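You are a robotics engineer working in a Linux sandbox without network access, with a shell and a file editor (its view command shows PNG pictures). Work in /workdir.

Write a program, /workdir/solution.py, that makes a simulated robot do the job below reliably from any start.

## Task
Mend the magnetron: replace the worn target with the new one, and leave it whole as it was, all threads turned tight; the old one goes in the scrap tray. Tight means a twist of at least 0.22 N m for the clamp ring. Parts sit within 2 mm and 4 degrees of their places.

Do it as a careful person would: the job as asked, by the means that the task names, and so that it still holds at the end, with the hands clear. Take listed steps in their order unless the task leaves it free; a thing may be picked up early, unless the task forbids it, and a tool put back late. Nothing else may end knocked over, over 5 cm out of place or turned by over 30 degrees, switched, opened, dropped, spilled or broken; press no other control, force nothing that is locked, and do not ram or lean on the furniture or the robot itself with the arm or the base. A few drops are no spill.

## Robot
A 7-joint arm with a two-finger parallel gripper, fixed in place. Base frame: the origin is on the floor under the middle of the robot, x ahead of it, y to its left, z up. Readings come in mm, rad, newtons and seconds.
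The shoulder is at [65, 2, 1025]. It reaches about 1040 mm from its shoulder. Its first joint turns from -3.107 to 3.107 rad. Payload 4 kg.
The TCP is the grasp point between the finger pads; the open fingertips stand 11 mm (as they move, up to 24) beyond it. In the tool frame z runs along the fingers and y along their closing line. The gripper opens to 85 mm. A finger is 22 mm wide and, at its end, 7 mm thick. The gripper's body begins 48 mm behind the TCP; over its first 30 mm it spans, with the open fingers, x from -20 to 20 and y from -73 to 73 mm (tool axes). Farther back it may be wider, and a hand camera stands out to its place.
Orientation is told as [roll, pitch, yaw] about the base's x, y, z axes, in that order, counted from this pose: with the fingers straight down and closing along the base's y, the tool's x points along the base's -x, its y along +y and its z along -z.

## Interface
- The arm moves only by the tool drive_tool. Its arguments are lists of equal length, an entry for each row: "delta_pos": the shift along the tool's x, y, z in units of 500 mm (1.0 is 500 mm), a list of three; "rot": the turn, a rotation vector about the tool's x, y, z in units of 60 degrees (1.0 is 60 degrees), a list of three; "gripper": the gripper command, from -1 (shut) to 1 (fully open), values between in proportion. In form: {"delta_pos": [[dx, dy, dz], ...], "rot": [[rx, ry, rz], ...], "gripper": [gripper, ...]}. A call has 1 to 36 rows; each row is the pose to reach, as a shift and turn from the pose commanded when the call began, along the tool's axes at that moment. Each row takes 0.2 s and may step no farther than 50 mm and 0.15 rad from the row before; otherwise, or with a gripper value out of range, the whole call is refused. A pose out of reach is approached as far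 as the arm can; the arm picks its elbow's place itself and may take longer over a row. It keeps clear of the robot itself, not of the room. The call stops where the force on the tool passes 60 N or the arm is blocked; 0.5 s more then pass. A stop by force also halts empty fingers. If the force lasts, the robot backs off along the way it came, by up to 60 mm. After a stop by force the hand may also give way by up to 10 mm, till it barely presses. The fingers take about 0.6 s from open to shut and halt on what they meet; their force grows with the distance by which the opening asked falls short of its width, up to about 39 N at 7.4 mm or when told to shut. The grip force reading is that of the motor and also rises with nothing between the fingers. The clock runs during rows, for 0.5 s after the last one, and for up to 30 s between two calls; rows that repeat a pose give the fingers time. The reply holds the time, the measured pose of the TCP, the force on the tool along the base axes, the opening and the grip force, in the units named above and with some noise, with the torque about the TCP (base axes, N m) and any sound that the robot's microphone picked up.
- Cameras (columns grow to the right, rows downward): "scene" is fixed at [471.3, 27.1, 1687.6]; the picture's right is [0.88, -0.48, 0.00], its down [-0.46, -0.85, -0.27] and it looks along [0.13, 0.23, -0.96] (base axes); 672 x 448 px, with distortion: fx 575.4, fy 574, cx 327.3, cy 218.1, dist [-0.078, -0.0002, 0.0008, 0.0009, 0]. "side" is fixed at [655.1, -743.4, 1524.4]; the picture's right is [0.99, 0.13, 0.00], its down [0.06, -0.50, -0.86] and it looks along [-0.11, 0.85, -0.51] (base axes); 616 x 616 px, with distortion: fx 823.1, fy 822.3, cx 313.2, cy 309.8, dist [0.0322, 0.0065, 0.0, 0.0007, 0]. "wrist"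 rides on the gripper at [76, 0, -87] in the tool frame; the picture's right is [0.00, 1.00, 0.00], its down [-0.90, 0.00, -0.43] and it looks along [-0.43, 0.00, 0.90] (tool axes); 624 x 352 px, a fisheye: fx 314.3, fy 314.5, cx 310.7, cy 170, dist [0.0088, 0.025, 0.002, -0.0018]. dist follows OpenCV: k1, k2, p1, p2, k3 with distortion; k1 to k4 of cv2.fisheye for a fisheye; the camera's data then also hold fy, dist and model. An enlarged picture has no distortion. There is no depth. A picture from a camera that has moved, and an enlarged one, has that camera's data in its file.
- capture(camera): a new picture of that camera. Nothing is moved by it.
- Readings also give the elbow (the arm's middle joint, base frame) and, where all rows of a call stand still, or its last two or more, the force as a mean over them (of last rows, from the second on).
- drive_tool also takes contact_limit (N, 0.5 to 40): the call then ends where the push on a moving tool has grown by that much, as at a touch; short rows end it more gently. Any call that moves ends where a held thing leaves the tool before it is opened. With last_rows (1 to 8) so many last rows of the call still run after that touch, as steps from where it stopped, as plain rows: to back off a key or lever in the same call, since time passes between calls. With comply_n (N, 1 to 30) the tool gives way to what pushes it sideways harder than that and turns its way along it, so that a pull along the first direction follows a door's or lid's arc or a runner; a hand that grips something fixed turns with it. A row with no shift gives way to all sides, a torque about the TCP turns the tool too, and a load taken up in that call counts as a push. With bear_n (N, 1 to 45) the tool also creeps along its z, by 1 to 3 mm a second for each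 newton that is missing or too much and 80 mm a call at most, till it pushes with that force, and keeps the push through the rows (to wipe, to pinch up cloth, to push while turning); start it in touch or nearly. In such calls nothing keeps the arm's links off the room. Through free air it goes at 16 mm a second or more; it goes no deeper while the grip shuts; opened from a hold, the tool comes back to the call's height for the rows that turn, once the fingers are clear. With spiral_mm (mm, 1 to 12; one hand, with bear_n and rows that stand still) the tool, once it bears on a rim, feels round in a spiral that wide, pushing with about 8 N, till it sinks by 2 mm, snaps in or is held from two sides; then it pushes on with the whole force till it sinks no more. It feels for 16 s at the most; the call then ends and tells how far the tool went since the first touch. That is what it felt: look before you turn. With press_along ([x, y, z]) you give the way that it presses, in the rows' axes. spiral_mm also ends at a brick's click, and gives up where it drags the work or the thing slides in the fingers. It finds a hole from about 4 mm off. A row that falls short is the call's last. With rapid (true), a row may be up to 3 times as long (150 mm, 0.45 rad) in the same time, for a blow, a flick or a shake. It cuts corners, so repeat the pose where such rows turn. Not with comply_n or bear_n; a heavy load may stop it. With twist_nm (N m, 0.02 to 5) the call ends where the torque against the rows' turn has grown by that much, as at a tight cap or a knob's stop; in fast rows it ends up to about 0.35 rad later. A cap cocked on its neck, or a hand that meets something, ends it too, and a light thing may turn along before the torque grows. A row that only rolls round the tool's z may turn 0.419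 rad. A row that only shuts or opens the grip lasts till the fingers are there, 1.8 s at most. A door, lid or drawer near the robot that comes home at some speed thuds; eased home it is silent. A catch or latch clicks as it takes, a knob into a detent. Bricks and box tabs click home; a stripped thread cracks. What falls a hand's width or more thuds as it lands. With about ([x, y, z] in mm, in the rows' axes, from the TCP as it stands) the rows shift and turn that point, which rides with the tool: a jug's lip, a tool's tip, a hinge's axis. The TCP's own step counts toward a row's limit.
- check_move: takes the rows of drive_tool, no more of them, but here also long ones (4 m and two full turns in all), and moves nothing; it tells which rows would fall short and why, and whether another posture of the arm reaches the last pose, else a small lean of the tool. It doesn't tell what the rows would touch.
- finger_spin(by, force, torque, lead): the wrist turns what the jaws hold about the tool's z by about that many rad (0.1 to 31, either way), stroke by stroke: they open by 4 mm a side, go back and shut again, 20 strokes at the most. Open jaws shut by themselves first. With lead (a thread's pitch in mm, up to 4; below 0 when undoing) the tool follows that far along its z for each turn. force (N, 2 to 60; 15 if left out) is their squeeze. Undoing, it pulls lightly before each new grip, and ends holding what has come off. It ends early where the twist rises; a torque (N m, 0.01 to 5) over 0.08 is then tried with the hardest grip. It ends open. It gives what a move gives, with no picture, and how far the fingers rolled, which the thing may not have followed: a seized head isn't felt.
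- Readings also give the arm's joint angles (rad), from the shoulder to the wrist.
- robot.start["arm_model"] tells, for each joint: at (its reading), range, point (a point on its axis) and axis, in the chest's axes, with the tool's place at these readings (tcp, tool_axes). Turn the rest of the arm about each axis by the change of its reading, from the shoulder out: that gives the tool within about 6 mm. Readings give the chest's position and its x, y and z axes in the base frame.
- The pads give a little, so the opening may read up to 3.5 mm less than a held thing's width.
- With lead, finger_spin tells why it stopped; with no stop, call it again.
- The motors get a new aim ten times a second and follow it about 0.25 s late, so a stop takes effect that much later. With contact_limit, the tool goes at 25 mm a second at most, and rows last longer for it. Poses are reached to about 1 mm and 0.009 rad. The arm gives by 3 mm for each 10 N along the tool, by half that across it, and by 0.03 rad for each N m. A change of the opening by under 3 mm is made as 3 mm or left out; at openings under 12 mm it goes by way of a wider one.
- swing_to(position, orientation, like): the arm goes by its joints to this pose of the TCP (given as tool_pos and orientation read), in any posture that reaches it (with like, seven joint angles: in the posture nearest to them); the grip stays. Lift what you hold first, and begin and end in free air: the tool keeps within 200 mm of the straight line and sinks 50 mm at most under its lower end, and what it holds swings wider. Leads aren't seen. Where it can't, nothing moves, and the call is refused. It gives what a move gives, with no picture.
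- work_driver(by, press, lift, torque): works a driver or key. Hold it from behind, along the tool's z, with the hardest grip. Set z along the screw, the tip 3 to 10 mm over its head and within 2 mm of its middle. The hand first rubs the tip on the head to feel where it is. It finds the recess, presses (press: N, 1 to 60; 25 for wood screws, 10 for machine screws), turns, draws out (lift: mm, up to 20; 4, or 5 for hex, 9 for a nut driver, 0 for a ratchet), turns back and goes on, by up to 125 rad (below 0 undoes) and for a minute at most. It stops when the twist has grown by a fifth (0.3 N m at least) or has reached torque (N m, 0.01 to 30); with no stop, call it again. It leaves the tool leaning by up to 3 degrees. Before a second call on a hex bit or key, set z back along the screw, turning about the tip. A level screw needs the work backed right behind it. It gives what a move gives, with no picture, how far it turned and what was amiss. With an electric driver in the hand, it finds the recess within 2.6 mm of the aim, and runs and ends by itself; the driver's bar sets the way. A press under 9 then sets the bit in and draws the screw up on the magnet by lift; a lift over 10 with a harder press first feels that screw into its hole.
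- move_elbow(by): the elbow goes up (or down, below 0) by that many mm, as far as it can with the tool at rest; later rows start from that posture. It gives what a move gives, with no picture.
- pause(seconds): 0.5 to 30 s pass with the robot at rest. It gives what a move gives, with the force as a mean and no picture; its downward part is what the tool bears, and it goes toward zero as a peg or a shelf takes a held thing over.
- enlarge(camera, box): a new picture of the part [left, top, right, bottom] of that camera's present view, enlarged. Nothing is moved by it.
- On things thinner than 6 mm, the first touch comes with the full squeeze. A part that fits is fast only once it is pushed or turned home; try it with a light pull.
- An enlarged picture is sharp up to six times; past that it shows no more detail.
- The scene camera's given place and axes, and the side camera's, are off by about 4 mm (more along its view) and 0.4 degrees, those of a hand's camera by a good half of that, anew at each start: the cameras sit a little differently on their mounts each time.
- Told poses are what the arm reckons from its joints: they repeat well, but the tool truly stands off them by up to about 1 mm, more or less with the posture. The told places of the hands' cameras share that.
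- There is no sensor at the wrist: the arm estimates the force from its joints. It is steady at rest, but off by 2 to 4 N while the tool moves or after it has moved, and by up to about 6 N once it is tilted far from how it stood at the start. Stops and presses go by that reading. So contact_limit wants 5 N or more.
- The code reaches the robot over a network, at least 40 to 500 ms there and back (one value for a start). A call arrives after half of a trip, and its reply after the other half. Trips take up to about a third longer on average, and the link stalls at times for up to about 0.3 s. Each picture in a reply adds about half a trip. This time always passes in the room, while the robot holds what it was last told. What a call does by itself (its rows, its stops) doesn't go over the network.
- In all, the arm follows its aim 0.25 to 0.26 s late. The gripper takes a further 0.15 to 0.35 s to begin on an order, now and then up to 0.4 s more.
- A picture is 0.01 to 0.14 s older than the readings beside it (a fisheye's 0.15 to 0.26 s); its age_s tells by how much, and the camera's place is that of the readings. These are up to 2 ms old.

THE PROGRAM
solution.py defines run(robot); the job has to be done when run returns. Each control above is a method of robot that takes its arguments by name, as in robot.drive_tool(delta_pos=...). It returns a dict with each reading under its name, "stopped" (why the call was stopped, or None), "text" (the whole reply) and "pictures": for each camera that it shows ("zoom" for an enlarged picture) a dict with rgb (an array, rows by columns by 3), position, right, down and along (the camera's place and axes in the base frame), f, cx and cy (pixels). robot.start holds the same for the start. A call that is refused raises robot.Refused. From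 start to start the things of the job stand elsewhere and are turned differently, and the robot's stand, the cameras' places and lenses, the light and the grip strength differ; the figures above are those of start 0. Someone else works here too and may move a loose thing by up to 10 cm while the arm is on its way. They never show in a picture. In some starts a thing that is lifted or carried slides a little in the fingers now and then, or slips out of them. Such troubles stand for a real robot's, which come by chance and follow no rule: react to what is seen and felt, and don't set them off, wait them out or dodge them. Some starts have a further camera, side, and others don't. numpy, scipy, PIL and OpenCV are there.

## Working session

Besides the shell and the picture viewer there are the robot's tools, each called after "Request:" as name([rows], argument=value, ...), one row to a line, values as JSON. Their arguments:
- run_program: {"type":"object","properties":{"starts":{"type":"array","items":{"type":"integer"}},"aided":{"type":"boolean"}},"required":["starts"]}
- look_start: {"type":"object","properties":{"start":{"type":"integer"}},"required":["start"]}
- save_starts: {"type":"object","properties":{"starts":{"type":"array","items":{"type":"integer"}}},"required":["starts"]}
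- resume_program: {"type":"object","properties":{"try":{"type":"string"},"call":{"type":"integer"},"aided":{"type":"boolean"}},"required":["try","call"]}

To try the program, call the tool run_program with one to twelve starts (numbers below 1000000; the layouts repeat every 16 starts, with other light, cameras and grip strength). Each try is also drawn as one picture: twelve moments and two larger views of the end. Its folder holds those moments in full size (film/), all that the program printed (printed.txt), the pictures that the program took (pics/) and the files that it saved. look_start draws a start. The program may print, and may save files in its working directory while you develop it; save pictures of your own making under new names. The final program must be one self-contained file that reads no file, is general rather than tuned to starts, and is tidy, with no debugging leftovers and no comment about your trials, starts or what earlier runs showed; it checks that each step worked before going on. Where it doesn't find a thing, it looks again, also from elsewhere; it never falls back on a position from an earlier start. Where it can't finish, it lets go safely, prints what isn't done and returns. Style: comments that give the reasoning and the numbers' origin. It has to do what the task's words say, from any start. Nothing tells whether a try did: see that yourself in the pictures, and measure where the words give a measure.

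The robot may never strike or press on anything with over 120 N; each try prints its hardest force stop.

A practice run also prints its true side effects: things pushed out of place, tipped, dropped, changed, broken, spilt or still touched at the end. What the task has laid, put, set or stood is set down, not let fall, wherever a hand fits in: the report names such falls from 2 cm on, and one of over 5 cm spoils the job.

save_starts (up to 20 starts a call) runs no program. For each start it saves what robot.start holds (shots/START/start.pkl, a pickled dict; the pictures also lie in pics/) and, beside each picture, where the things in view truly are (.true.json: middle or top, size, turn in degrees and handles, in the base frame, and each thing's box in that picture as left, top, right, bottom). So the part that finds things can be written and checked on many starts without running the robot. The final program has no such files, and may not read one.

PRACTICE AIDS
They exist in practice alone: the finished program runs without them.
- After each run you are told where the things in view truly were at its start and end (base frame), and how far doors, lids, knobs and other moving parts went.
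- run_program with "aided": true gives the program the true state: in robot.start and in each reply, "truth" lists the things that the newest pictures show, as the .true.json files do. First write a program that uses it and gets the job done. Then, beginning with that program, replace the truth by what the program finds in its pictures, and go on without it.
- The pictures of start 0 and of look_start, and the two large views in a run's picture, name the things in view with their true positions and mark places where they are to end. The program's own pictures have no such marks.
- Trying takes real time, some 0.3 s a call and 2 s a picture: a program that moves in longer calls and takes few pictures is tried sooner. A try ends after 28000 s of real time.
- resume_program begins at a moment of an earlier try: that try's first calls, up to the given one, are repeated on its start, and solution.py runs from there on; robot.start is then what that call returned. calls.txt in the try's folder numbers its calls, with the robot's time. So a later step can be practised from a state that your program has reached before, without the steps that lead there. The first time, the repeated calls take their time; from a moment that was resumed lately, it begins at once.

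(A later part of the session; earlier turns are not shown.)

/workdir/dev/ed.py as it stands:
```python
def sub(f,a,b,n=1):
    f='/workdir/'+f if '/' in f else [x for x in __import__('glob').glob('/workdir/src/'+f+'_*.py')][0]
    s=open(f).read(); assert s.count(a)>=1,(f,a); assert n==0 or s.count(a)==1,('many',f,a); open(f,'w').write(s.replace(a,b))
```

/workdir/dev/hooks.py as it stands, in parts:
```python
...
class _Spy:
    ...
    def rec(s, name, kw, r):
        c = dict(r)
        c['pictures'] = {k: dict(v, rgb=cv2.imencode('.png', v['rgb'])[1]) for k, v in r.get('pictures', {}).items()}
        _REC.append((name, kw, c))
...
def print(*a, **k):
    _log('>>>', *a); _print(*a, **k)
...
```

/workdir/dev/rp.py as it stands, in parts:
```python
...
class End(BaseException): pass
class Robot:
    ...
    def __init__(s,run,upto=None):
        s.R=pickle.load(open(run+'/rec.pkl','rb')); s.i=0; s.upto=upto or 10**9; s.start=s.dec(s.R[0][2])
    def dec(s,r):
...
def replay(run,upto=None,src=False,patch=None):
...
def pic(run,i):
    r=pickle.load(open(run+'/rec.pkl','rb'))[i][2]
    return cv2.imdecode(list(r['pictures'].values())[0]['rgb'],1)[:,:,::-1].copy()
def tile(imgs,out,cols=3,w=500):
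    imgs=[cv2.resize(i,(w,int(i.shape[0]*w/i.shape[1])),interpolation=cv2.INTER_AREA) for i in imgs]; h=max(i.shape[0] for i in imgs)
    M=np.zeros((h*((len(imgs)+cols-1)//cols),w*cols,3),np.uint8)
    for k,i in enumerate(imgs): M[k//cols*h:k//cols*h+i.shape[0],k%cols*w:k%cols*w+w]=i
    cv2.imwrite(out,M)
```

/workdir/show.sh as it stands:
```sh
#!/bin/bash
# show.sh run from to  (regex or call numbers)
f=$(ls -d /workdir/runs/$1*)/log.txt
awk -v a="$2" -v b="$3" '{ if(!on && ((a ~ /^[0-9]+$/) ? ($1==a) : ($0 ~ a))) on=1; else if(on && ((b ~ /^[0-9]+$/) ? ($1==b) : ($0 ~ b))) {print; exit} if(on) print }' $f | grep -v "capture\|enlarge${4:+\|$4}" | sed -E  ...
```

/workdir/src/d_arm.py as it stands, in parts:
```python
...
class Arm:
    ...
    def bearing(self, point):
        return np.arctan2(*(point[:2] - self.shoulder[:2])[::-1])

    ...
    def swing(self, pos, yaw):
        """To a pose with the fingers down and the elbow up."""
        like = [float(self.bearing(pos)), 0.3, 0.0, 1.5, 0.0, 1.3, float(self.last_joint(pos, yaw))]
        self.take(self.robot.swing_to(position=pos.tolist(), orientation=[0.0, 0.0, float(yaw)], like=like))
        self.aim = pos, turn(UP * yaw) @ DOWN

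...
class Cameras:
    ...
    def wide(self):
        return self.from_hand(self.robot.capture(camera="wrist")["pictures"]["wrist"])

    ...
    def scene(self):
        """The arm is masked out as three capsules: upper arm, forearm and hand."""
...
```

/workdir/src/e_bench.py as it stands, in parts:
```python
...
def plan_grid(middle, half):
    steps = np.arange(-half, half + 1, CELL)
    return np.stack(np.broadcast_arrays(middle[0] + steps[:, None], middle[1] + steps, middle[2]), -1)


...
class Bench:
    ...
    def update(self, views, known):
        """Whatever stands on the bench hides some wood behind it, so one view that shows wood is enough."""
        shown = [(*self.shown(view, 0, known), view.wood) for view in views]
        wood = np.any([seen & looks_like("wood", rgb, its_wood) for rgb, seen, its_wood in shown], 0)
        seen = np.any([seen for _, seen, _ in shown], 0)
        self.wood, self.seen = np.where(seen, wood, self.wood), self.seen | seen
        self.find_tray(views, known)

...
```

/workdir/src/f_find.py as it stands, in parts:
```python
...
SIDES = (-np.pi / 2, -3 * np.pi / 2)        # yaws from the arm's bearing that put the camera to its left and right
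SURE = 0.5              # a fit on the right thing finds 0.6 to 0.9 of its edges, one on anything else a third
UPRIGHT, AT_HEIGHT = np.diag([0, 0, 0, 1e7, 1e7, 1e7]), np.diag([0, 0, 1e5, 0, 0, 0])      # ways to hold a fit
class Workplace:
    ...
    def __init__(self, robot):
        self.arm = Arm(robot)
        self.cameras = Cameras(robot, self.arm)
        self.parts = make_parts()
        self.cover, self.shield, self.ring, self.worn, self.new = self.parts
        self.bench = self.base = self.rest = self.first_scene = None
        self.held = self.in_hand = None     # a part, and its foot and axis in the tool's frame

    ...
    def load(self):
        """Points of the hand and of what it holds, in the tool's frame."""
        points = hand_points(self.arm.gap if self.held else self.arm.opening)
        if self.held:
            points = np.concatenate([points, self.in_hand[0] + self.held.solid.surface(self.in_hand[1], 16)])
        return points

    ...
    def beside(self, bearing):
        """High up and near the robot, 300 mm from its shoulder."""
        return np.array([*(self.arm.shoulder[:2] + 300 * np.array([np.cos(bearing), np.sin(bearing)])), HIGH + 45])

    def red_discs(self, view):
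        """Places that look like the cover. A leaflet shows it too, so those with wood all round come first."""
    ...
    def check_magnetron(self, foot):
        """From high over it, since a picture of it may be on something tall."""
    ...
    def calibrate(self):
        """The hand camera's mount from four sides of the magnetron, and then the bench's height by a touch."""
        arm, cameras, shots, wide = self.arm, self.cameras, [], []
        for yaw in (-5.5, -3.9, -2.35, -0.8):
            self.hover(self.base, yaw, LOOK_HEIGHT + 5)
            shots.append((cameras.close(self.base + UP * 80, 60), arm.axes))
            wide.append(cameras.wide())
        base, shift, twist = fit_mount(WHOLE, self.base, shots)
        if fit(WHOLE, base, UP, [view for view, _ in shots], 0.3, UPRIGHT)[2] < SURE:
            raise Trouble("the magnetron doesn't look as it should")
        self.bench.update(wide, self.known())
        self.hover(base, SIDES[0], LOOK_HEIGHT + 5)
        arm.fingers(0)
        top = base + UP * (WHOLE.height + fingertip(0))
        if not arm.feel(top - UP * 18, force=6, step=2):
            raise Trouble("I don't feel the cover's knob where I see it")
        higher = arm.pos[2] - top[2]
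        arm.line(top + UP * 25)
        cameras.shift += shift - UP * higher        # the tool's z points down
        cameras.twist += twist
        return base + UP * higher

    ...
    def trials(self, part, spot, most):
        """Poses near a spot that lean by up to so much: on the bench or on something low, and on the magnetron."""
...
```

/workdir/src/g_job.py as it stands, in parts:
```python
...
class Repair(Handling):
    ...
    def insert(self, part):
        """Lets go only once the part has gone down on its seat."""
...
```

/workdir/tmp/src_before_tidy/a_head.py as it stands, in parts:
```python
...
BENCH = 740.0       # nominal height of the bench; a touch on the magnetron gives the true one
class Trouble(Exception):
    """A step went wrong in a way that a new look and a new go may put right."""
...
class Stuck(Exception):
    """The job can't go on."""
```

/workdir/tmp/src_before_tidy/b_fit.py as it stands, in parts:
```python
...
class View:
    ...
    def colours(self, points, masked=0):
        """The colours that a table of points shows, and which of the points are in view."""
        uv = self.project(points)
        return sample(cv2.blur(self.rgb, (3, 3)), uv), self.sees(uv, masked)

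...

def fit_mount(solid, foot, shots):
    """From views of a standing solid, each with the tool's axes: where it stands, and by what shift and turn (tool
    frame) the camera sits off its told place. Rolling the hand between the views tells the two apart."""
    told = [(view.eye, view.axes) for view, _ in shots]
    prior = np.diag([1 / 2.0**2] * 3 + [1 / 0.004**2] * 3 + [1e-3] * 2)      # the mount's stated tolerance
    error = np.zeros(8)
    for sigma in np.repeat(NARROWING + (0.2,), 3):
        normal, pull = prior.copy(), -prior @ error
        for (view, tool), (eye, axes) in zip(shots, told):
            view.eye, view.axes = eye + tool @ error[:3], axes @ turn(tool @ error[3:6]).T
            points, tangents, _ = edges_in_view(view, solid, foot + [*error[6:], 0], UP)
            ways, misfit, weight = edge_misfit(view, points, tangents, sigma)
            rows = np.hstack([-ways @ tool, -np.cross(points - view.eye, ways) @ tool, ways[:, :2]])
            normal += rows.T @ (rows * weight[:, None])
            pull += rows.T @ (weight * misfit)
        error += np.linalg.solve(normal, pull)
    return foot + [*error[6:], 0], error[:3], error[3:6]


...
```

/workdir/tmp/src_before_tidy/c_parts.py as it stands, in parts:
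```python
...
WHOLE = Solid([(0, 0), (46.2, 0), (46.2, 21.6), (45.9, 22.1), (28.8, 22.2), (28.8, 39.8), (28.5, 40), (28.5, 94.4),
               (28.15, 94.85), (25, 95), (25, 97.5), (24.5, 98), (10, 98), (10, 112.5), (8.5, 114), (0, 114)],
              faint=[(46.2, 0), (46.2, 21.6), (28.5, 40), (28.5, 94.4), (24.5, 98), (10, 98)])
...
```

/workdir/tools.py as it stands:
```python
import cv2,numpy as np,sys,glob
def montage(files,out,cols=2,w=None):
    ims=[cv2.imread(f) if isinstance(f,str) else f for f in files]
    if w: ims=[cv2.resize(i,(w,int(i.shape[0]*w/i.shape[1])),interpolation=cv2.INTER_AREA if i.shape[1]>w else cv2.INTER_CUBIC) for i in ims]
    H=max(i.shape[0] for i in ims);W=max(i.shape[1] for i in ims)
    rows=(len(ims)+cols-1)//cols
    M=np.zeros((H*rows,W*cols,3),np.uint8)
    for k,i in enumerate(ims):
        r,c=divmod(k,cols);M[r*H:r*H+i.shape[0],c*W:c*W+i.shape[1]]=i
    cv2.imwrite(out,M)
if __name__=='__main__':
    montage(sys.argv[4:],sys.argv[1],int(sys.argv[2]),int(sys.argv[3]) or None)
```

```bash
cd /workdir && W=150 ./show.sh 030_start2005 1 90 "fingers\|roll\|line\|check_magnetron [0-9]" | head -40; python3 - <<'E'
import sys; sys.path.insert(0,'dev')
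from rp import *
run='runs/030_start2005'
tile([pic(run,i) for i in (1,7,12,8,13,15)],'tmp/o.png',cols=3,w=480)
E
```

```text
2 find_magnetron>check_magnetron>swing swing_to [477.3, 433.4, 1084.9] [-0.77] F [-0.7, 0.1, 1.2] Tz 0.12 g 85.1 j1.6 e1324
14 survey>find_magnetron>swing swing_to [318.2, 152.6, 1089.6] [-1.04] F [0.0, 1.4, 1.0] Tz 0.17 g 85.1 j1.6 e1445
REFUSED swing_to survey>find_magnetron>swing it found no way there; nothing moved
>>> find the magnetron: it found no way there; nothing moved
19 find_magnetron>check_magnetron>swing swing_to [482.1, 438.4, 1085.0] [-0.77] F [-0.2, -0.1, 0.5] Tz 0.17 g 85.1 j1.6 e1313
31 survey>find_magnetron>swing swing_to [355.8, -49.4, 1090.2] [-1.74] F [1.4, -0.3, 1.7] Tz 0.01 g 85.1 j1.6 e1445
34 survey>find_magnetron>swing swing_to [159.1, 283.5, 1090.2] [-0.33] F [0.6, -0.8, 0.4] Tz 0.12 g 85.1 j1.6 e1446
37 find_magnetron>check_magnetron>swing swing_to [442.3, 467.4, 1084.9] [-0.69] F [-0.1, -0.2, 1.0] Tz 0.03 g 85.1 j1.6 e1322
49 survey>find_magnetron>swing swing_to [318.0, 152.5, 1090.1] [-1.04] F [0.1, 0.9, 0.9] Tz 0.13 g 85.1 j1.6 e1445
52 survey>find_magnetron>swing swing_to [254.7, -229.1, 1090.0] [-2.43] F [1.3, 0.0, 1.1] Tz 0.01 g 85.1 j1.6 e1445
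REFUSED swing_to survey>find_magnetron>swing it found no way there; nothing moved
>>> find the magnetron: it found no way there; nothing moved
57 find_magnetron>check_magnetron>swing swing_to [482.0, 440.9, 1084.6] [-0.77] F [-0.3, -0.9, 0.9] Tz -0.01 g 85.1 j1.6 e1313
69 survey>find_magnetron>swing swing_to [61.6, -299.9, 1090.2] [-3.14] F [1.3, 0.5, 0.6] Tz 0.16 g 85.1 j1.6 e1445
72 survey>find_magnetron>swing swing_to [356.5, -49.1, 1089.9] [-1.74] F [-0.4, -0.8, -0.2] Tz 0.12 g 85.1 j1.6 e1445
75 survey>find_magnetron>swing swing_to [254.2, -228.5, 1089.6] [-2.43] F [0.2, 0.1, 0.4] Tz 0.34 g 85.1 j1.6 e1445
78 survey>find_magnetron>swing swing_to [-132.4, -230.2, 1090.2] [2.44] F [-0.1, -0.1, 0.6] Tz 0.02 g 85.1 j1.6 e1445
81 survey>find_magnetron>swing swing_to [318.2, 152.2, 1089.9] [-1.04] F [-0.6, -0.6, 1.2] Tz 0.08 g 85.1 j1.6 e1446
>>> I can't find the magnetron. Not done: find the magnetron; find the new target; take the dust cover off; take the shield off; unscrew the clamp rin
```

View /workdir/tmp/o.png

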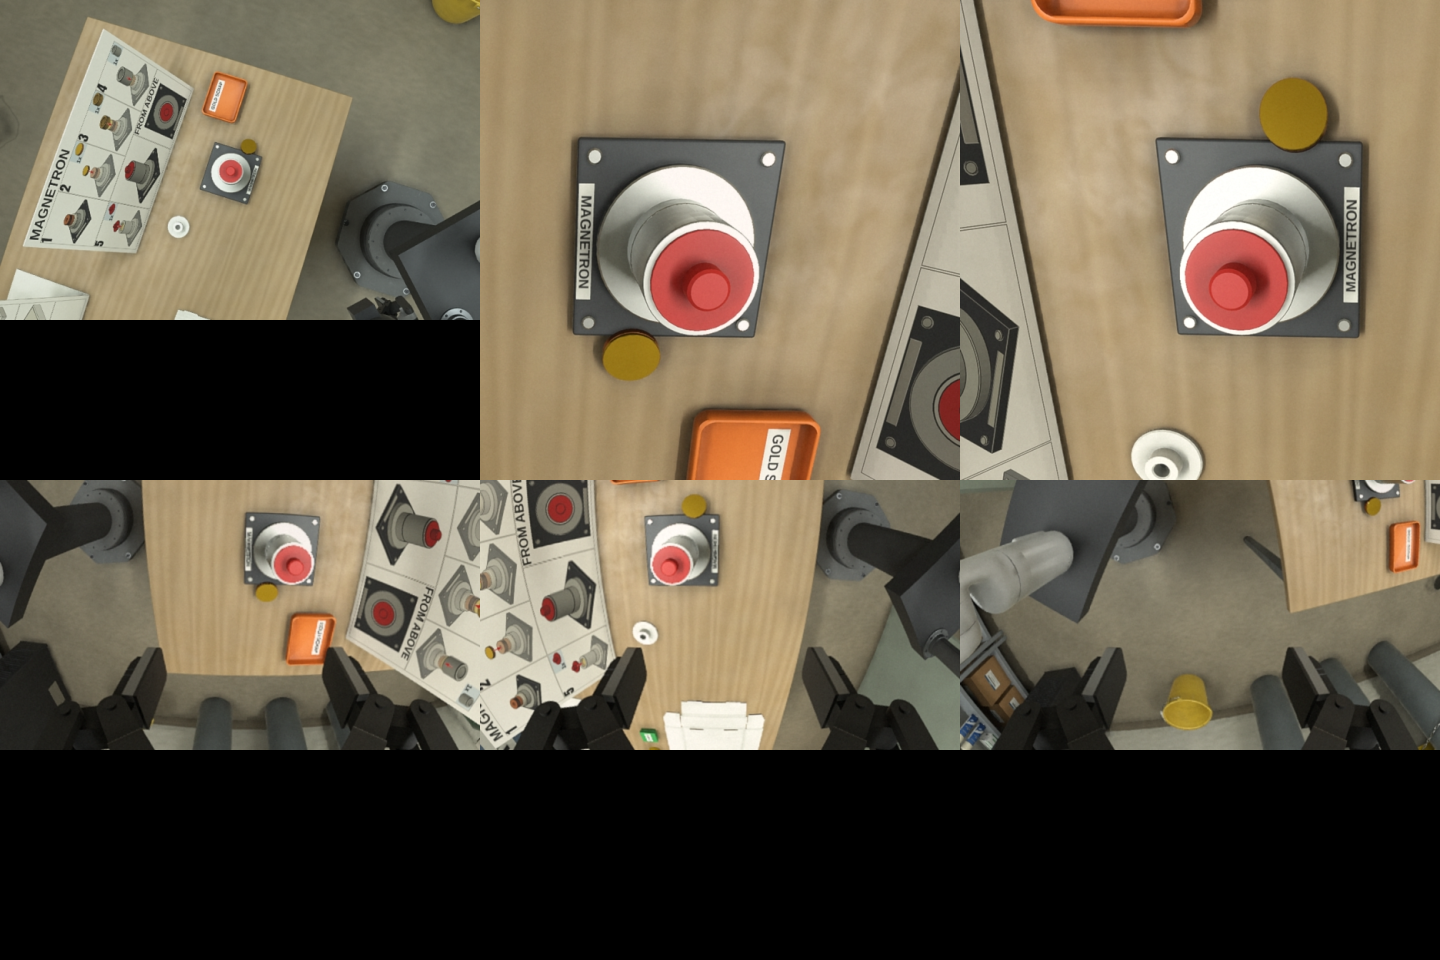

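```bash
cd /workdir && cat > dev/cm.py <<'E'
"""cm.py: the views of check_magnetron in all recorded runs -> tmp/cm.pkl"""
import sys; sys.path.insert(0,'dev')
from rp import *
np.set_printoptions(precision=2,suppress=True,linewidth=200)
out=[]
for run in sorted(glob.glob('runs/02[0-8]*')+glob.glob('runs/03*')):
    import os
    if not os.path.exists(run+'/rec.pkl'): continue
    got=[]
    def patch(g):
        s0,f0=g['search'],g['fit']
        def search(solid,views,trials,*a,**k):
            r=s0(solid,views,trials,*a,**k); got.append(dict(run=run,guess=trials[0][1].mean(0),views=[{k:v for k,v in vars(v).items() if k!='lab'} for v in views],first=r[0][0],fits=[])); return r
        def fit(*a,**k):
            r=f0(*a,**k); got[-1]['fits'].append(r); return r
        g['search'],g['fit']=search,fit
    import io,contextlib
    with contextlib.redirect_stdout(io.StringIO()): replay(run,48 if run.endswith('2005') else 14,src=True,patch=patch)
    for e in got:
        print(run[5:],e['first'],*[f"{f[2]:.2f} {f[0]-e['first']}" for f in e['fits'][:2]])
    out+=got
pickle.dump(out,open('tmp/cm.pkl','wb'))
E
python3 dev/cm.py 2>&1 | tail -50
```

```text
020_start10 [562.   -30.21 742.  ] 0.80 [-0.24  0.15 -0.27] 0.80 [-2.21 -0.08  0.48]
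020_start2 [454.   409.92 740.  ] 0.75 [-2.32 -1.71  2.9 ] 0.72 [0.65 0.14 3.64]
020_start5 [525.9  481.72 730.  ] 0.79 [-4.6   0.08 11.52] 0.77 [-0.27 -1.91 11.  ]
021_start4 [738.   388.02 780.  ] 0.15 [ 14.76   2.1  -23.18] 0.17 [-6.36 -0.99 11.06]
021_start6 [594.1  412.02 736.  ] 0.73 [-0.51 -0.15  6.13] 0.70 [-1.1  -1.58  5.56]
021_start7 [451.8 268.  730. ] 0.76 [-1.98 -0.29 10.28] 0.75 [ 2.28 -0.28  9.75]
022_start12 [453.8  339.92 734.  ] 0.82 [-2.09  1.16 11.09] 0.81 [ 0.06 -3.22 11.19]
022_start13 [487.9  304.12 716.  ] 0.84 [-2.31  4.15 27.64] 0.75 [ 3.18 -6.41 28.11]
023_start11 [417.8  376.12 736.  ] 0.80 [ 1.62 -0.64  0.73] 0.81 [-1.45 -0.93  0.87]
023_start8 [558. 376. 742.] 0.83 [-1.04 -0.63 -1.22] 0.82 [-0.54  0.16 -1.31]
023_start9 [488.  374.1 744. ] 0.84 [ 1.11 -1.87 -8.35] 0.83 [-0.36  4.31 -8.26]
024_start14 [452.2  338.12 744.  ] 0.82 [-0.49 -1.58 -2.3 ] 0.81 [ 0.5   2.83 -2.11]
024_start15 [556.   304.02 730.  ] 0.82 [ 4.73  4.52 11.27] 0.83 [ 1.03 -2.71 11.7 ]
024_start3 [416.1  445.92 734.  ] 0.80 [-2.1   0.01 10.39] 0.82 [ 4.54  0.72 11.22]
025_start14 [452.2  340.12 748.  ] 0.83 [-0.51 -3.63 -6.16] 0.80 [ 0.13  0.88 -6.61]
025_start3 [416.1  445.92 734.  ] 0.80 [-2.18 -0.05 10.56] 0.80 [ 4.48  0.63 11.44]
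026_start32 [519.8  265.92 736.  ] 0.73 [-0.6   1.63  7.18] 0.81 [4.39 4.17 7.55]
026_start33 [519.9 334.  740. ] 0.76 [3.19 8.57 5.55] 0.69 [0.04 0.81 3.6 ]
026_start40 [560.1 376.  734. ] 0.76 [-1.27 -0.66  8.93] 0.73 [ 1.13 -0.22  9.37]
026_start41 [487.9  376.02 750.  ] 0.64 [  1.86  -2.3  -14.08] 0.67 [ -2.88   1.28 -13.5 ]
026_start43 [415.9  376.02 736.  ] 0.82 [ 0.4  -1.58  2.39] 0.81 [ 2.01 -1.13  2.54]
026_start47 [810.   361.92 740.  ] 0.14 [ 10.24   1.33 -17.04] 0.13 [  6.6    6.1  -14.56]
027_start100 [487.8  305.92 746.  ] 0.83 [ 1.69 -3.13 -7.27] 0.80 [-0.77  0.8  -7.87]
027_start101 [524.   482.12 738.  ] 0.79 [-1.98 -0.86  3.8 ] 0.77 [-1.01 -0.4   4.06]
027_start102 [592.1  408.32 746.  ] 0.82 [ 1.2  -0.57 -8.12] 0.84 [ 1.06  3.47 -8.09]
027_start103 [452.1 267.9 750. ] 0.78 [  0.19  -2.65 -13.4 ] 0.76 [ -0.58   4.27 -13.72]
027_start104 [559.9  374.02 754.  ] 0.83 [ -0.72  -3.03 -12.57] 0.81 [ -0.71   3.51 -11.43]
027_start105 [485.9  374.02 738.  ] 0.81 [3.85 3.27 0.95] 0.79 [-0.53 -0.98  1.27]
027_start106 [559.9  -30.01 736.  ] 0.77 [1.53 0.27 9.18] 0.75 [-1.41 -2.88  9.82]
027_start107 [414.2  374.22 740.  ] 0.79 [4.06 1.92 3.79] 0.75 [ 0.38 -0.26  2.94]
027_start108 [454.1  339.92 728.  ] 0.70 [-3.94  0.75 14.04] 0.71 [ 0.9  -1.81 14.83]
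027_start109 [490.   308.12 740.  ] 0.85 [-2.5  -7.55 -1.95] 0.82 [-0.93  0.44 -2.1 ]
027_start110 [451.9  338.02 744.  ] 0.84 [-0.42 -1.27 -6.17] 0.84 [-0.38  4.56 -6.26]
027_start111 [823.9 370.1 754. ] 0.12 [12.25  3.2  -9.77] 0.17 [ 11.03   9.11 -16.1 ]
028_start112 [523.7  270.02 744.  ] 0.82 [ 1.67 -2.35 -7.99] 0.78 [-0.    2.39 -9.93]
028_start114 [452.   410.12 758.  ] 0.81 [  2.99  -1.82 -17.37] 0.78 [ -3.6    2.99 -17.85]
028_start115 [416.   444.12 726.  ] 0.76 [ 2.36  6.   12.13] 0.79 [ 2.   -1.06 11.98]
028_start126 [452.2 340.1 744. ] 0.83 [ 0.76 -1.42 -2.22] 0.81 [ 0.41  0.84 -2.18]
030_start2002 [451.9  410.02 726.  ] 0.71 [-2.51  2.24 16.34] 0.75 [ 0.99 -2.27 15.65]
030_start2005 [516.   484.02 768.  ] 0.79 [  8.63  -0.46 -27.53] 0.13 [ -0.5    5.59 -17.53]
030_start2005 [516.   484.02 772.  ] 0.78 [  8.54  -0.51 -31.52] 0.15 [ -0.59   3.89 -15.97]
```

```bash
cd /workdir && python3 - <<'E'
import sys
sys.path.insert(0,'dev')
from ed import sub
sub('f', """        close, wide = zip(*views)
        feet = (plan_grid(foot, 44)[..., None, :] + UP * np.arange(-40, 41, 2)[:, None]).reshape(-1, 3)
        foot, _ = search(WHOLE, close, [(UP, feet)])[0]
        # Till the mount is known the views disagree by some mm, to opposite sides; so each is fitted by itself.
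        feet, _, found = zip(*[fit(WHOLE, foot, UP, [view], 2.5, UPRIGHT) for view in close])
        return (np.mean(feet, 0), wide) if min(found) > SURE else None
""", """        close, wide = zip(*views)
        # Till the mount is known the views disagree by some mm, to opposite sides; so each is fitted by itself.
        feet, _, found = zip(*[fit_magnetron(view, foot) for view in close])
        return (np.mean(feet, 0), wide) if min(found) > SURE else None
""")
sub('f', """class Workplace:
""", """def fit_magnetron(view, near):
    \"\"\"In one view, within 50 mm of a place. Its size in the picture tells how far off it is.\"\"\"
    layers = [(UP, plan_grid(near + UP * up, 50).reshape(-1, 3)) for up in range(-45, 46, 15)]
    results = [fit(WHOLE, *guess, [view], 2.5, UPRIGHT) for guess in search(WHOLE, [view], layers)]
    return max(results, key=lambda result: result[2])


class Workplace:
""")
sub('f', """        arm, cameras, tried = self.arm, self.cameras, []
        ahead = arm.bearing(arm.pos)
        for turn_by in (None, -0.7, 0.7, 0.0, -1.4, 1.4):
            views = []
            if turn_by is not None:
                place = self.beside(ahead + turn_by)
                arm.swing(place, ahead + turn_by + SIDES[0])
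                views.append(cameras.wide())
            for view in [cameras.scene()] + views:
                for foot in self.red_discs(view)[:1 if turn_by is None else 2]:
                    if all(np.linalg.norm(foot - other) > 25 for other in tried):
                        tried.append(foot)
                        found = self.check_magnetron(foot)
                        if found:
                            return found
        raise Stuck("I can't find the magnetron")
""", """        arm, cameras, tried = self.arm, self.cameras, []
        ahead = arm.bearing(cameras.scene_aim)
        for turn_by in (None, -0.8, 0.0, 0.8):
            with contextlib.suppress(Trouble, arm.robot.Refused):       # a place that the arm can't get to
                views = []
                if turn_by is not None:
                    arm.swing(self.beside(ahead + turn_by), ahead + turn_by + SIDES[0])
                    views.append(cameras.wide())
                for view in [cameras.scene()] + views:
                    for foot in self.red_discs(view)[:1 if turn_by is None else 2]:
                        if all(np.linalg.norm(foot - other) > 25 for other in tried):
                            tried.append(foot)
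                            found = self.check_magnetron(foot)
                            if found:
                                return found
        raise Trouble("I don't see it")
""")
sub('d', """        self.scene_eye = np.array(robot.start["pictures"]["scene"]["position"])
""", """        self.scene_eye, along = (np.array(robot.start["pictures"]["scene"][key]) for key in ("position", "along"))
        self.scene_aim = self.scene_eye + along * (BENCH - self.scene_eye[2]) / along[2]       # on the bench
""")
E
cat > dev/cal.py <<'E'
"""cal.py: collect the views of check_magnetron and calibrate -> tmp/cal.pkl"""
import sys,os,io,contextlib; sys.path.insert(0,'dev')
from rp import *
out=[]
for run in sorted(glob.glob('runs/02[0-8]*')+glob.glob('runs/03*')):
    if not os.path.exists(run+'/rec.pkl'): continue
    e=dict(run=run); V=lambda v:{k:x for k,x in vars(v).items() if k!='lab'}
    def patch(g):
        s0,m0=g['search'],g['fit_mount']
        def search(solid,views,trials,*a,**k):
            e['high']=[V(v) for v in views]; e['guess']=trials[0][1].mean(0); return s0(solid,views,trials,*a,**k)
        def fit_mount(solid,foot,shots):
            e['shots']=[(V(v),t) for v,t in shots]; e['mount']=m0(solid,foot,shots); raise End('x')
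        g['search'],g['fit_mount']=search,fit_mount
    with contextlib.redirect_stdout(io.StringIO()): replay(run,14 if run.endswith('2005') else 70,patch=patch)
    out.append(e)
pickle.dump(out,open('tmp/cal.pkl','wb')); print(len(out),sum('mount' in e for e in out))
M=np.array([np.r_[e['mount'][1],e['mount'][2]*1000] for e in out if 'mount' in e]); print(M.std(0).round(1),abs(M).max(0).round(1))
E
python3 dev/cal.py
cat > dev/cal2.py <<'E'
import sys,time; sys.path.insert(0,'dev')
from rp import *
np.set_printoptions(precision=1,suppress=True,linewidth=200)
g={}
for f in sorted(glob.glob('src/[a-z]_*.py')): exec(compile(open(f).read(),f,'exec'),g)
UP,turn=g['UP'],g['turn']
def mk(d,tool,s,t):
    v=g['View'].__new__(g['View']); v.__dict__.update(d)
    v.lab=cv2.cvtColor(cv2.GaussianBlur(v.rgb.astype(np.float32)/255,(0,0),1),cv2.COLOR_RGB2Lab)
    v.eye,v.axes=v.eye+tool@s,v.axes@turn(tool@t).T; return v
K=float(sys.argv[1]); rng=np.random.default_rng(int(sys.argv[2])); bad=n=0; T=0; lo=[]
for e in pickle.load(open('tmp/cal.pkl','rb')):
    s,t=rng.normal(0,K*1.5,3),rng.normal(0,K*0.003,3)
    def tool_of(d):
        y=np.array([*d['axes'][0][:2],0]); y/=np.linalg.norm(y); return np.column_stack([np.cross(y,-UP),y,-UP])
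    t0=time.time(); res=[g['fit_magnetron'](mk(d,tool_of(d),s,t),e['guess']) for d in e['high']]; T=time.time()-t0
    foot=np.mean([r[0] for r in res],0); lo.append(min(r[2] for r in res)); n+=1
    msg=f"{e['run'][5:]} high {res[0][2]:.2f} {res[1][2]:.2f} {foot}"; ok=lo[-1]>0.55
    if 'mount' in e:
        shots=[(mk(d,tool,s,t),tool) for d,tool in e['shots']]
        base,sh,tw=g['fit_mount'](g['WHOLE'],foot,shots)
        f=g['fit'](g['WHOLE'],base,UP,[v for v,_ in shots],0.3,g['UPRIGHT'])[2]
        err=(base-e['mount'][0])[:2]; dz=(sh+s-e['mount'][1])[2]+(base-e['mount'][0])[2]
        msg+=f" cal {f:.2f} base err {err} shift err {(sh+s-e['mount'][1])[:2]} {dz:.1f} added {s} {t*1000}"
        ok=ok and f>0.55 and abs(err).max()<0.5
    if not ok or e['run'].endswith('2005'): bad+=not ok; print(msg)
print('bad',bad,'of',n,'min high',np.round(sorted(lo)[:3],2).tolist(),f'{T:.1f}s')
E
(python3 dev/cal2.py 0 1 > tmp/a.txt & python3 dev/cal2.py 1.5 1 > tmp/b.txt; wait); cat tmp/a.txt tmp/b.txt
```

```text
40 39
[1.9 1.4 0.5 2.  2.  0.4] [5.  3.1 1.8 4.8 8.1 0.7]
030_start2005 high 0.79 0.73 [521.7 481.1 740.2]
bad 0 of 40 min high [0.62, 0.64, 0.65] 1.4s
027_start108 high 0.60 0.55 [453.2 339.2 743.9] cal 0.80 base err [-0.  0.] shift err [-0.1 -0.2] -0.0 added [ 1.1  0.4 -2.1] [12.9  4.  -5.1]
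030_start2005 high 0.81 0.81 [521.5 481.4 743.3]
bad 1 of 40 min high [0.55, 0.6, 0.62] 1.4s
```

```bash
cd /workdir && (python3 dev/cal2.py 3 2 > tmp/a.txt & python3 dev/cal2.py 2 3 > tmp/b.txt; wait); cut -c1-200 tmp/a.txt tmp/b.txt; cat > tmp/q.py <<'E'
import sys; sys.path.insert(0,'dev')
from rp import *
g={}
for f in sorted(glob.glob('src/[a-z]_*.py')): exec(compile(open(f).read(),f,'exec'),g)
for e in pickle.load(open('tmp/cm.pkl','rb')):
    if max(f[2] for f in e['fits'][:2])<0.4:
        out=[]
        for d in e['views']:
            v=g['View'].__new__(g['View']); v.__dict__.update(d)
            v.lab=cv2.cvtColor(cv2.GaussianBlur(v.rgb.astype(np.float32)/255,(0,0),1),cv2.COLOR_RGB2Lab)
            out.append(round(g['fit_magnetron'](v,e['guess'])[2],2))
        print('false candidate',e['run'],out)
E
python3 tmp/q.py
```

```text
020_start10 high 0.44 0.57 [561.3 -29.4 744.4] cal 0.84 base err [0. 0.] shift err [-0.6  0.4] -0.1 added [ 0.9 -2.4 -1.9] [-22.   16.2  10.3]
021_start6 high 0.57 0.49 [593.3 412.1 731.5] cal 0.07 base err [-0.3  1.5] shift err [-5.6  1.8] 7.7 added [-4.5  3.5  9.3] [-14.7 -15.6 -13.5]
023_start11 high 0.66 0.67 [417.8 375.3 731.3] cal 0.07 base err [0.3 0.4] shift err [-10.7   5.6] 6.3 added [-8.4  5.1  4.7] [-12.8   1.4  10.9]
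024_start14 high 0.63 0.59 [452.2 338.8 736.9] cal 0.09 base err [ 0.2 -0.1] shift err [ -9.4 -12.5] 8.1 added [ -6.9 -11.    5.4] [ 0.7 13.6 -0.1]
026_start33 high 0.46 0.64 [521.2 338.6 742.5] cal 0.76 base err [ 0. -0.] shift err [-0.2  0.6] 0.1 added [1.8 4.1 2.9] [22.1  2.9 -4.1]
026_start41 high 0.54 0.53 [488.2 375.1 740.1] cal 0.76 base err [-0. -0.] shift err [-0.1  0.3] -0.0 added [ 4.  -0.7 -4.4] [15.1  6.9  0.4]
027_start102 high 0.60 0.67 [593.9 409.4 741. ] cal 0.50 base err [-0.   0.1] shift err [-2.8  1.2] -2.0 added [-7.  3. -4.] [15.5 -2.6  9.9]
027_start111 high 0.59 0.59 [560.4 304.7 739.4] cal 0.22 base err [-0.1 -0.1] shift err [ 3.5 -3.6] -5.1 added [ 6.5 -8.5  2.3] [-5.2  8.4 -7.6]
028_start115 high 0.46 0.42 [418.4 446.2 732.6] cal 0.13 base err [ 0.3 -0.6] shift err [-4.5  3.1] 4.1 added [-4.4  5.3  6.1] [-11.7  20.7   6.5]
028_start126 high 0.78 0.75 [452.9 339.8 738.5] cal 0.07 base err [ 0.8 -0.1] shift err [-5.2 -8.4] 6.5 added [-2.2 -8.6  3. ] [  5.   -5.4 -16.1]
030_start2002 high 0.37 0.43 [451.  409.9 749.7] cal 0.09 base err [ 0. -0.] shift err [12.1 -1.7] -2.2 added [ 5.1 -2.6 -2.1] [25.6 19.2  8.6]
030_start2005 high 0.82 0.76 [521.3 481.8 750.1]
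bad 11 of 40 min high [0.37, 0.42, 0.44] 1.3s
020_start2 high 0.57 0.45 [453.9 409.2 745.9] cal 0.80 base err [-0.  0.] shift err [-0.2  0.1] -0.0 added [-6.1 -0.7 -2.6] [19.9  1.4 -2.1]
023_start9 high 0.68 0.65 [488.4 375.3 738.7] cal 0.39 base err [0. 0.] shift err [-0.9 -0.5] -1.2 added [-4.9  0.2 -2.9] [  4.5 -12.2  -5.5]
026_start47 high 0.49 0.55 [559.6 303.7 739.2] cal 0.78 base err [0. 0.] shift err [-0.2 -0.4] -0.0 added [2.3 0.5 5.3] [ 4.5  8.2 -6.5]
028_start112 high 0.84 0.75 [524.6 270.  740.1] cal 0.49 base err [-0.2 -0.1] shift err [-1.9  0.1] -2.1 added [-4.8  2.3 -5.3] [ 3.9 -0.1  6.8]
030_start2005 high 0.78 0.80 [521.6 481.4 738.1]
bad 4 of 40 min high [0.45, 0.49, 0.56] 1.4s
false candidate runs/021_start4 [0.17, 0.18]
false candidate runs/026_start47 [0.17, 0.21]
false candidate runs/027_start111 [0.16, 0.21]
```

```bash
cd /workdir && python3 - <<'E'
import re,glob
L=open('runs/029_start2002/calls.txt').read().split('\n')
P=[(l.split()[0],l.split()[1]) for l in L if 'pause' in l]; print('pauses',P)
print('swings',[(l.split()[0],l.split()[1]) for l in L if 'swing' in l])
print(sorted(f.split('/')[-1] for f in glob.glob('runs/029_start2002/pics/*.png'))[70:175])
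E
```

```text
pauses [('79', '133.5'), ('333', '586.4'), ('357', '629.4'), ('499', '931.7')]
swings [('2', '3.7'), ('35', '59.0'), ('38', '61.6'), ('302', '531.6'), ('375', '670.4'), ('457', '847.9'), ('816', '1503.9')]
['279_zoom.png', '280_wrist.png', '289_zoom.png', '296_zoom.png', '299_zoom.png', '300_wrist.png', '302_wrist.png', '310_zoom.png', '312_wrist.png', '315_zoom.png', '316_wrist.png', '318_zoom.png', '319_wrist.png', '322_zoom.png', '323_wrist.png', '333_zoom.png', '337_zoom.png', '338_wrist.png', '341_zoom.png', '342_wrist.png', '347_scene.png', '349_wrist.png', '352_wrist.png', '354_zoom.png', '355_wrist.png', '358_zoom.png', '359_wrist.png', '369_zoom.png', '375_zoom.png', '383_zoom.png', '384_wrist.png', '387_zoom.png', '388_wrist.png', '394_zoom.png', '400_zoom.png', '408_zoom.png', '409_wrist.png', '412_zoom.png', '413_wrist.png', '415_zoom.png', '416_wrist.png', '419_zoom.png', '421_wrist.png', '424_scene.png', '426_wrist.png', '429_wrist.png', '431_zoom.png', '432_wrist.png', '435_zoom.png', '436_wrist.png', '438_zoom.png', '439_wrist.png', '443_zoom.png', '444_wrist.png', '446_zoom.png', '447_wrist.png', '450_zoom.png', '451_wrist.png', '455_zoom.png', '456_wrist.png', '462_zoom.png', '463_wrist.png', '465_zoom.png', '466_wrist.png', '471_zoom.png', '472_wrist.png', '476_zoom.png', '477_wrist.png', '482_zoom.png', '483_wrist.png', '486_zoom.png', '487_wrist.png', '490_zoom.png', '491_wrist.png', '493_zoom.png', '494_wrist.png', '497_zoom.png', '498_wrist.png', '501_zoom.png', '502_wrist.png', '506_zoom.png', '507_wrist.png', '510_scene.png', '512_wrist.png', '515_wrist.png', '517_zoom.png', '518_wrist.png', '521_zoom.png', '522_wrist.png', '524_zoom.png', '525_wrist.png', '528_zoom.png', '529_wrist.png', '531_zoom.png', '532_wrist.png', '536_zoom.png',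 '537_wrist.png', '543_zoom.png', '548_zoom.png', '556_zoom.png', '557_wrist.png', '562_zoom.png', '563_wrist.png', '565_zoom.png', '566_wrist.png']
```

```bash
cd /workdir && python3 - <<'E'
import sys
sys.path.insert(0,'dev')
from ed import sub
sub('b', """def fit_mount(solid, foot, shots):
    \"\"\"From views of a standing solid, each with the tool's axes: where it stands, and by what shift and turn (tool
    frame) the camera sits off its told place. Rolling the hand between the views tells the two apart.\"\"\"
    told = [(view.eye, view.axes) for view, _ in shots]
    prior = np.diag([1 / 2.0**2] * 3 + [1 / 0.004**2] * 3 + [1e-3] * 2)      # the mount's stated tolerance
    error = np.zeros(8)
""", """def fit_mount(solid, feet, shots):
    \"\"\"From views all round a standing solid, each with the tool's axes, and where its foot seems to be in each: where
    it stands, and by what shift and turn (tool frame) the camera sits off its told place. Rolling the hand between
    the views tells the two apart.\"\"\"
    told = [(view.eye, view.axes) for view, _ in shots]
    prior = np.diag([1 / 2.0**2] * 3 + [1 / 0.004**2] * 3 + [1e-3] * 2)      # the mount's stated tolerance
    foot, error = np.mean(feet, 0), np.zeros(8)
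    error[:3] = np.mean([tool.T @ (foot - seeming) for (_, tool), seeming in zip(shots, feet)], 0)
""")
sub('f', """        base, shift, twist = fit_mount(WHOLE, self.base, shots)
""", """        base, shift, twist = fit_mount(WHOLE, [fit_magnetron(view, self.base)[0] for view, _ in shots], shots)
""")
sub('f', """        # Till the mount is known the views disagree by some mm, to opposite sides; so each is fitted by itself.
        feet, _, found = zip(*[fit_magnetron(view, foot) for view in close])
        return (np.mean(feet, 0), wide) if min(found) > SURE else None
""", """        # Till the mount is known the views disagree by some mm, to opposite sides; so each is fitted by itself,
        # and fewer of its edges are asked for.
        feet, _, found = zip(*[fit_magnetron(view, foot) for view in close])
        return (np.mean(feet, 0), wide) if min(found) > SURE - 0.15 else None
""")
s=open('dev/cal2.py').read()
s=s.replace("g['fit_mount'](g['WHOLE'],foot,shots)","g['fit_mount'](g['WHOLE'],[g['fit_magnetron'](v,foot)[0] for v,_ in shots],shots)").replace("ok=lo[-1]>0.55","ok=lo[-1]>0.37")
s=s.replace("dz=(sh+s-e['mount'][1])[2]+(base-e['mount'][0])[2]","dz=(sh+s-e['mount'][1])[2]+(base-e['mount'][0])[2]; CF.append((f,abs(err).max(),abs((sh+s-e['mount'][1])[:2]).max(),abs(dz)))").replace("lo=[]","lo=[]; CF=[]")
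s+="print('cal min %.2f'%np.min(CF,0)[0],'max errs',np.max(CF,0)[1:])\n"
open('dev/cal2.py','w').write(s)
E
(python3 dev/cal2.py 3 2 > tmp/a.txt & python3 dev/cal2.py 0 3 > tmp/b.txt; wait); cut -c1-200 tmp/a.txt tmp/b.txt
```

```text
030_start2005 high 0.82 0.76 [521.3 481.8 750.1]
bad 0 of 40 min high [0.37, 0.42, 0.44] 1.2s
cal min 0.61 max errs [0.  1.6 0.1]
030_start2005 high 0.79 0.73 [521.7 481.1 740.2]
bad 0 of 40 min high [0.62, 0.64, 0.65] 1.3s
cal min 0.61 max errs [0. 0. 0.]
```

```bash
cd /workdir && python3 - <<'E'
import sys; sys.path.insert(0,'dev')
from rp import *
d='runs/029_start2002/pics/'
names=['394_zoom','400_zoom','408_zoom','412_zoom','424_scene','426_wrist','429_wrist','431_zoom','438_zoom','510_scene','517_zoom','521_zoom']
ims=[]
for n in names:
    i=cv2.imread(d+n+'.png'); 
    h,w=i.shape[:2]; c=np.zeros((max(h,w),max(h,w),3),np.uint8); c[:h,:w]=i; c=cv2.resize(c,(360,360),interpolation=cv2.INTER_AREA)
    cv2.putText(c,n,(4,350),0,0.6,(0,255,255),2); ims.append(c)
tile(ims,'tmp/o.png',cols=4,w=360)
E
```

```text
(no output)
```

View /workdir/tmp/o.png

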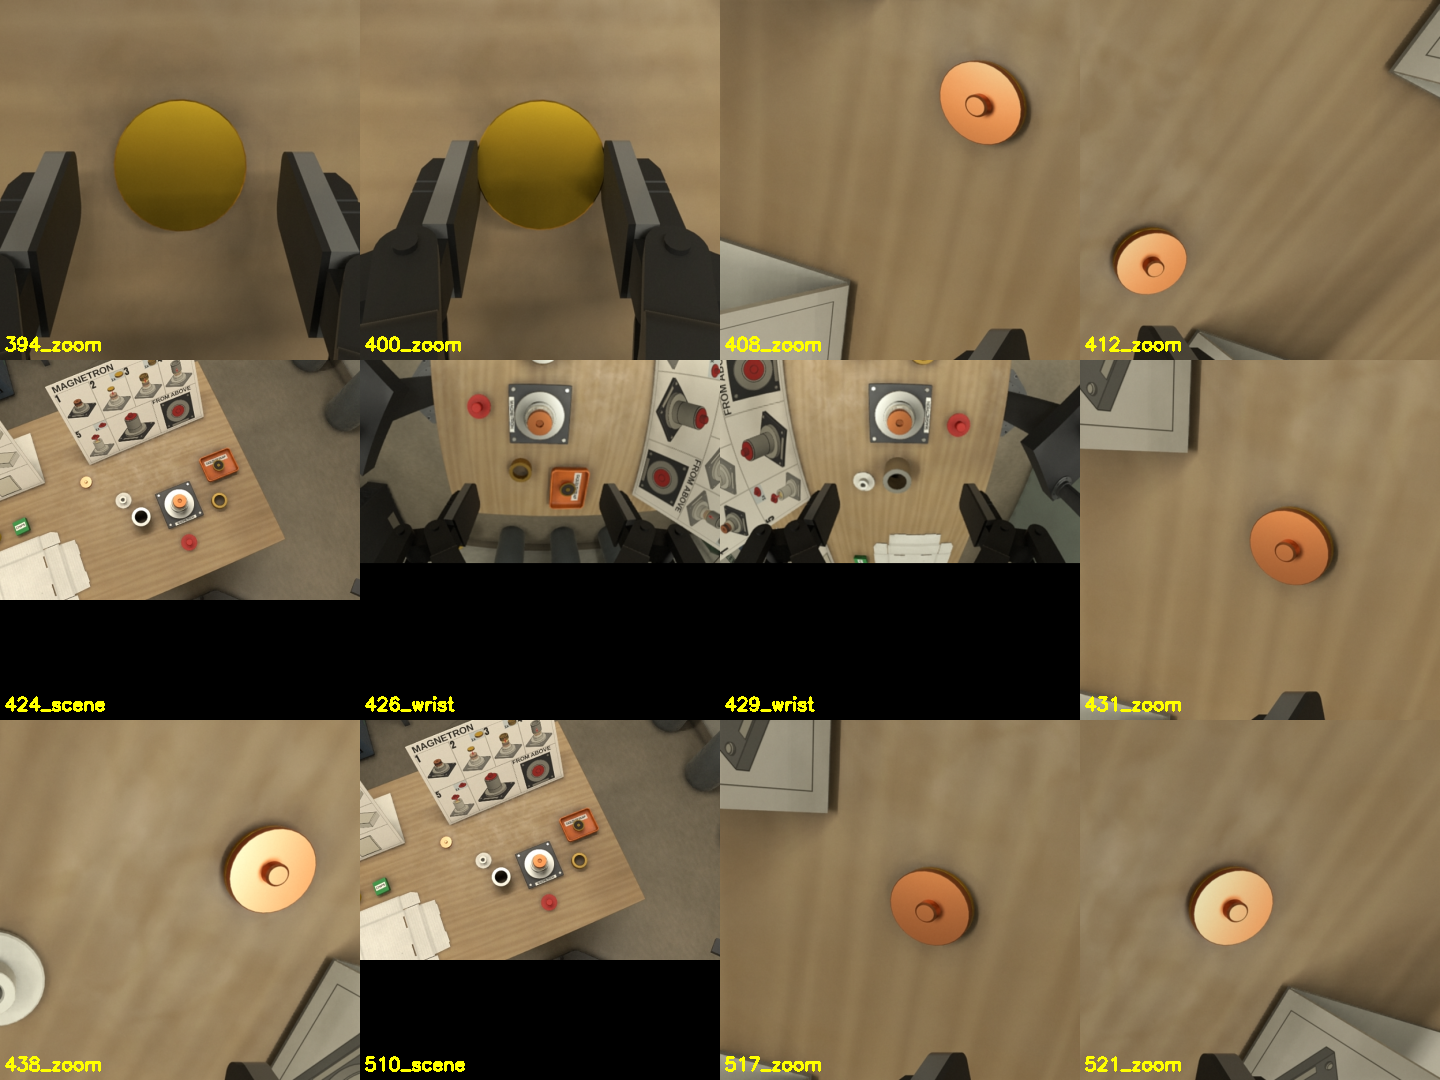

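```bash
cd /workdir && cat > tmp/q.py <<'E'
import sys,json; sys.path.insert(0,'dev')
from rp import *
np.set_printoptions(precision=2,suppress=True,linewidth=200)
g=replay('runs/030_start2002',70); W=g['W']; wood=W.cameras.wood['wrist']; print('wood',wood)
g2={}
for f in sorted(glob.glob('src/[a-z]_*.py')): exec(compile(open(f).read(),f,'exec'),g2)
d='runs/029_start2002/pics/'; UP=g['UP']
def view(n):
    j=json.load(open(d+n+'_zoom.json')); j['rgb']=cv2.imread(d+n+'_zoom.png')[:,:,::-1]; return g2['View'](j,wood)
part=g2['make_parts']()[4]
for pair in (('408','412'),('431','435'),('438','443'),('517','521')):
    V=[view(n) for n in pair]
    feet=g2['plan_grid'](np.array([440,680,754.]),120).reshape(-1,3)
    best=max((g2['fit'](part.solid,*gs,V,2.5) for gs in g2['search'](part.solid,V,[(-UP,feet)])),key=lambda r:r[2])
    foot,axis,found=best; print(pair,foot,axis,round(found,2))
    t=np.linspace(0,6.28,40)[:,None]; u,v=g2['across'](axis)
    P=np.concatenate([foot+6*axis+r*(np.cos(t)*u+np.sin(t)*v) for r in (9,13,17)])
    for w in V:
        rgb,seen=w.colours(P[None]); rgb=rgb[seen]
        print('    rgb',np.percentile(rgb,[10,50,90],axis=0).astype(int).tolist(),'tint',np.median(g2['tint'](rgb)-wood,0),{m:round(float(g2['looks_like'](m,rgb,wood).mean()),2) for m in 'orange glare wood yellow'.split()})
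E
python3 tmp/q.py
```

```text
end
wood [ 0.15 -0.33]
('408', '412') [404.24 719.11 747.81] [ 0.01  0.02 -1.  ] 0.86
    rgb [[217, 135, 75], [237, 156, 93], [243, 182, 120]] tint [ 0.25 -0.18] {'orange': 0.68, 'glare': 0.0, 'wood': 0.05, 'yellow': 0.0}
    rgb [[227, 146, 84], [237, 166, 103], [238, 186, 127]] tint [ 0.2  -0.13] {'orange': 0.5, 'glare': 0.0, 'wood': 0.14, 'yellow': 0.0}
('431', '435') [403.58 719.53 748.03] [ 0.    0.02 -1.  ] 0.87
    rgb [[168, 99, 54], [187, 111, 61], [212, 129, 71]] tint [ 0.35 -0.25] {'orange': 1.0, 'glare': 0.0, 'wood': 0.0, 'yellow': 0.0}
    rgb [[226, 163, 104], [227, 185, 130], [228, 206, 156]] tint [ 0.05 -0.02] {'orange': 0.03, 'glare': 0.0, 'wood': 0.61, 'yellow': 0.0}
('438', '443') [403.13 719.88 747.66] [ 0.01  0.02 -1.  ] 0.81
    rgb [[254, 196, 129], [255, 221, 159], [255, 245, 190]] tint [-0.02  0.  ] {'orange': 0.0, 'glare': 0.57, 'wood': 0.36, 'yellow': 0.0}
    rgb [[170, 99, 53], [182, 107, 58], [201, 120, 66]] tint [ 0.36 -0.25] {'orange': 1.0, 'glare': 0.0, 'wood': 0.0, 'yellow': 0.0}
('517', '521') [403.59 719.69 747.77] [ 0.01  0.02 -1.  ] 0.84
    rgb [[157, 92, 49], [174, 104, 57], [197, 120, 66]] tint [ 0.35 -0.25] {'orange': 1.0, 'glare': 0.0, 'wood': 0.0, 'yellow': 0.0}
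    rgb [[232, 169, 109], [232, 191, 135], [233, 211, 160]] tint [ 0.04 -0.01] {'orange': 0.01, 'glare': 0.05, 'wood': 0.63, 'yellow': 0.0}
```

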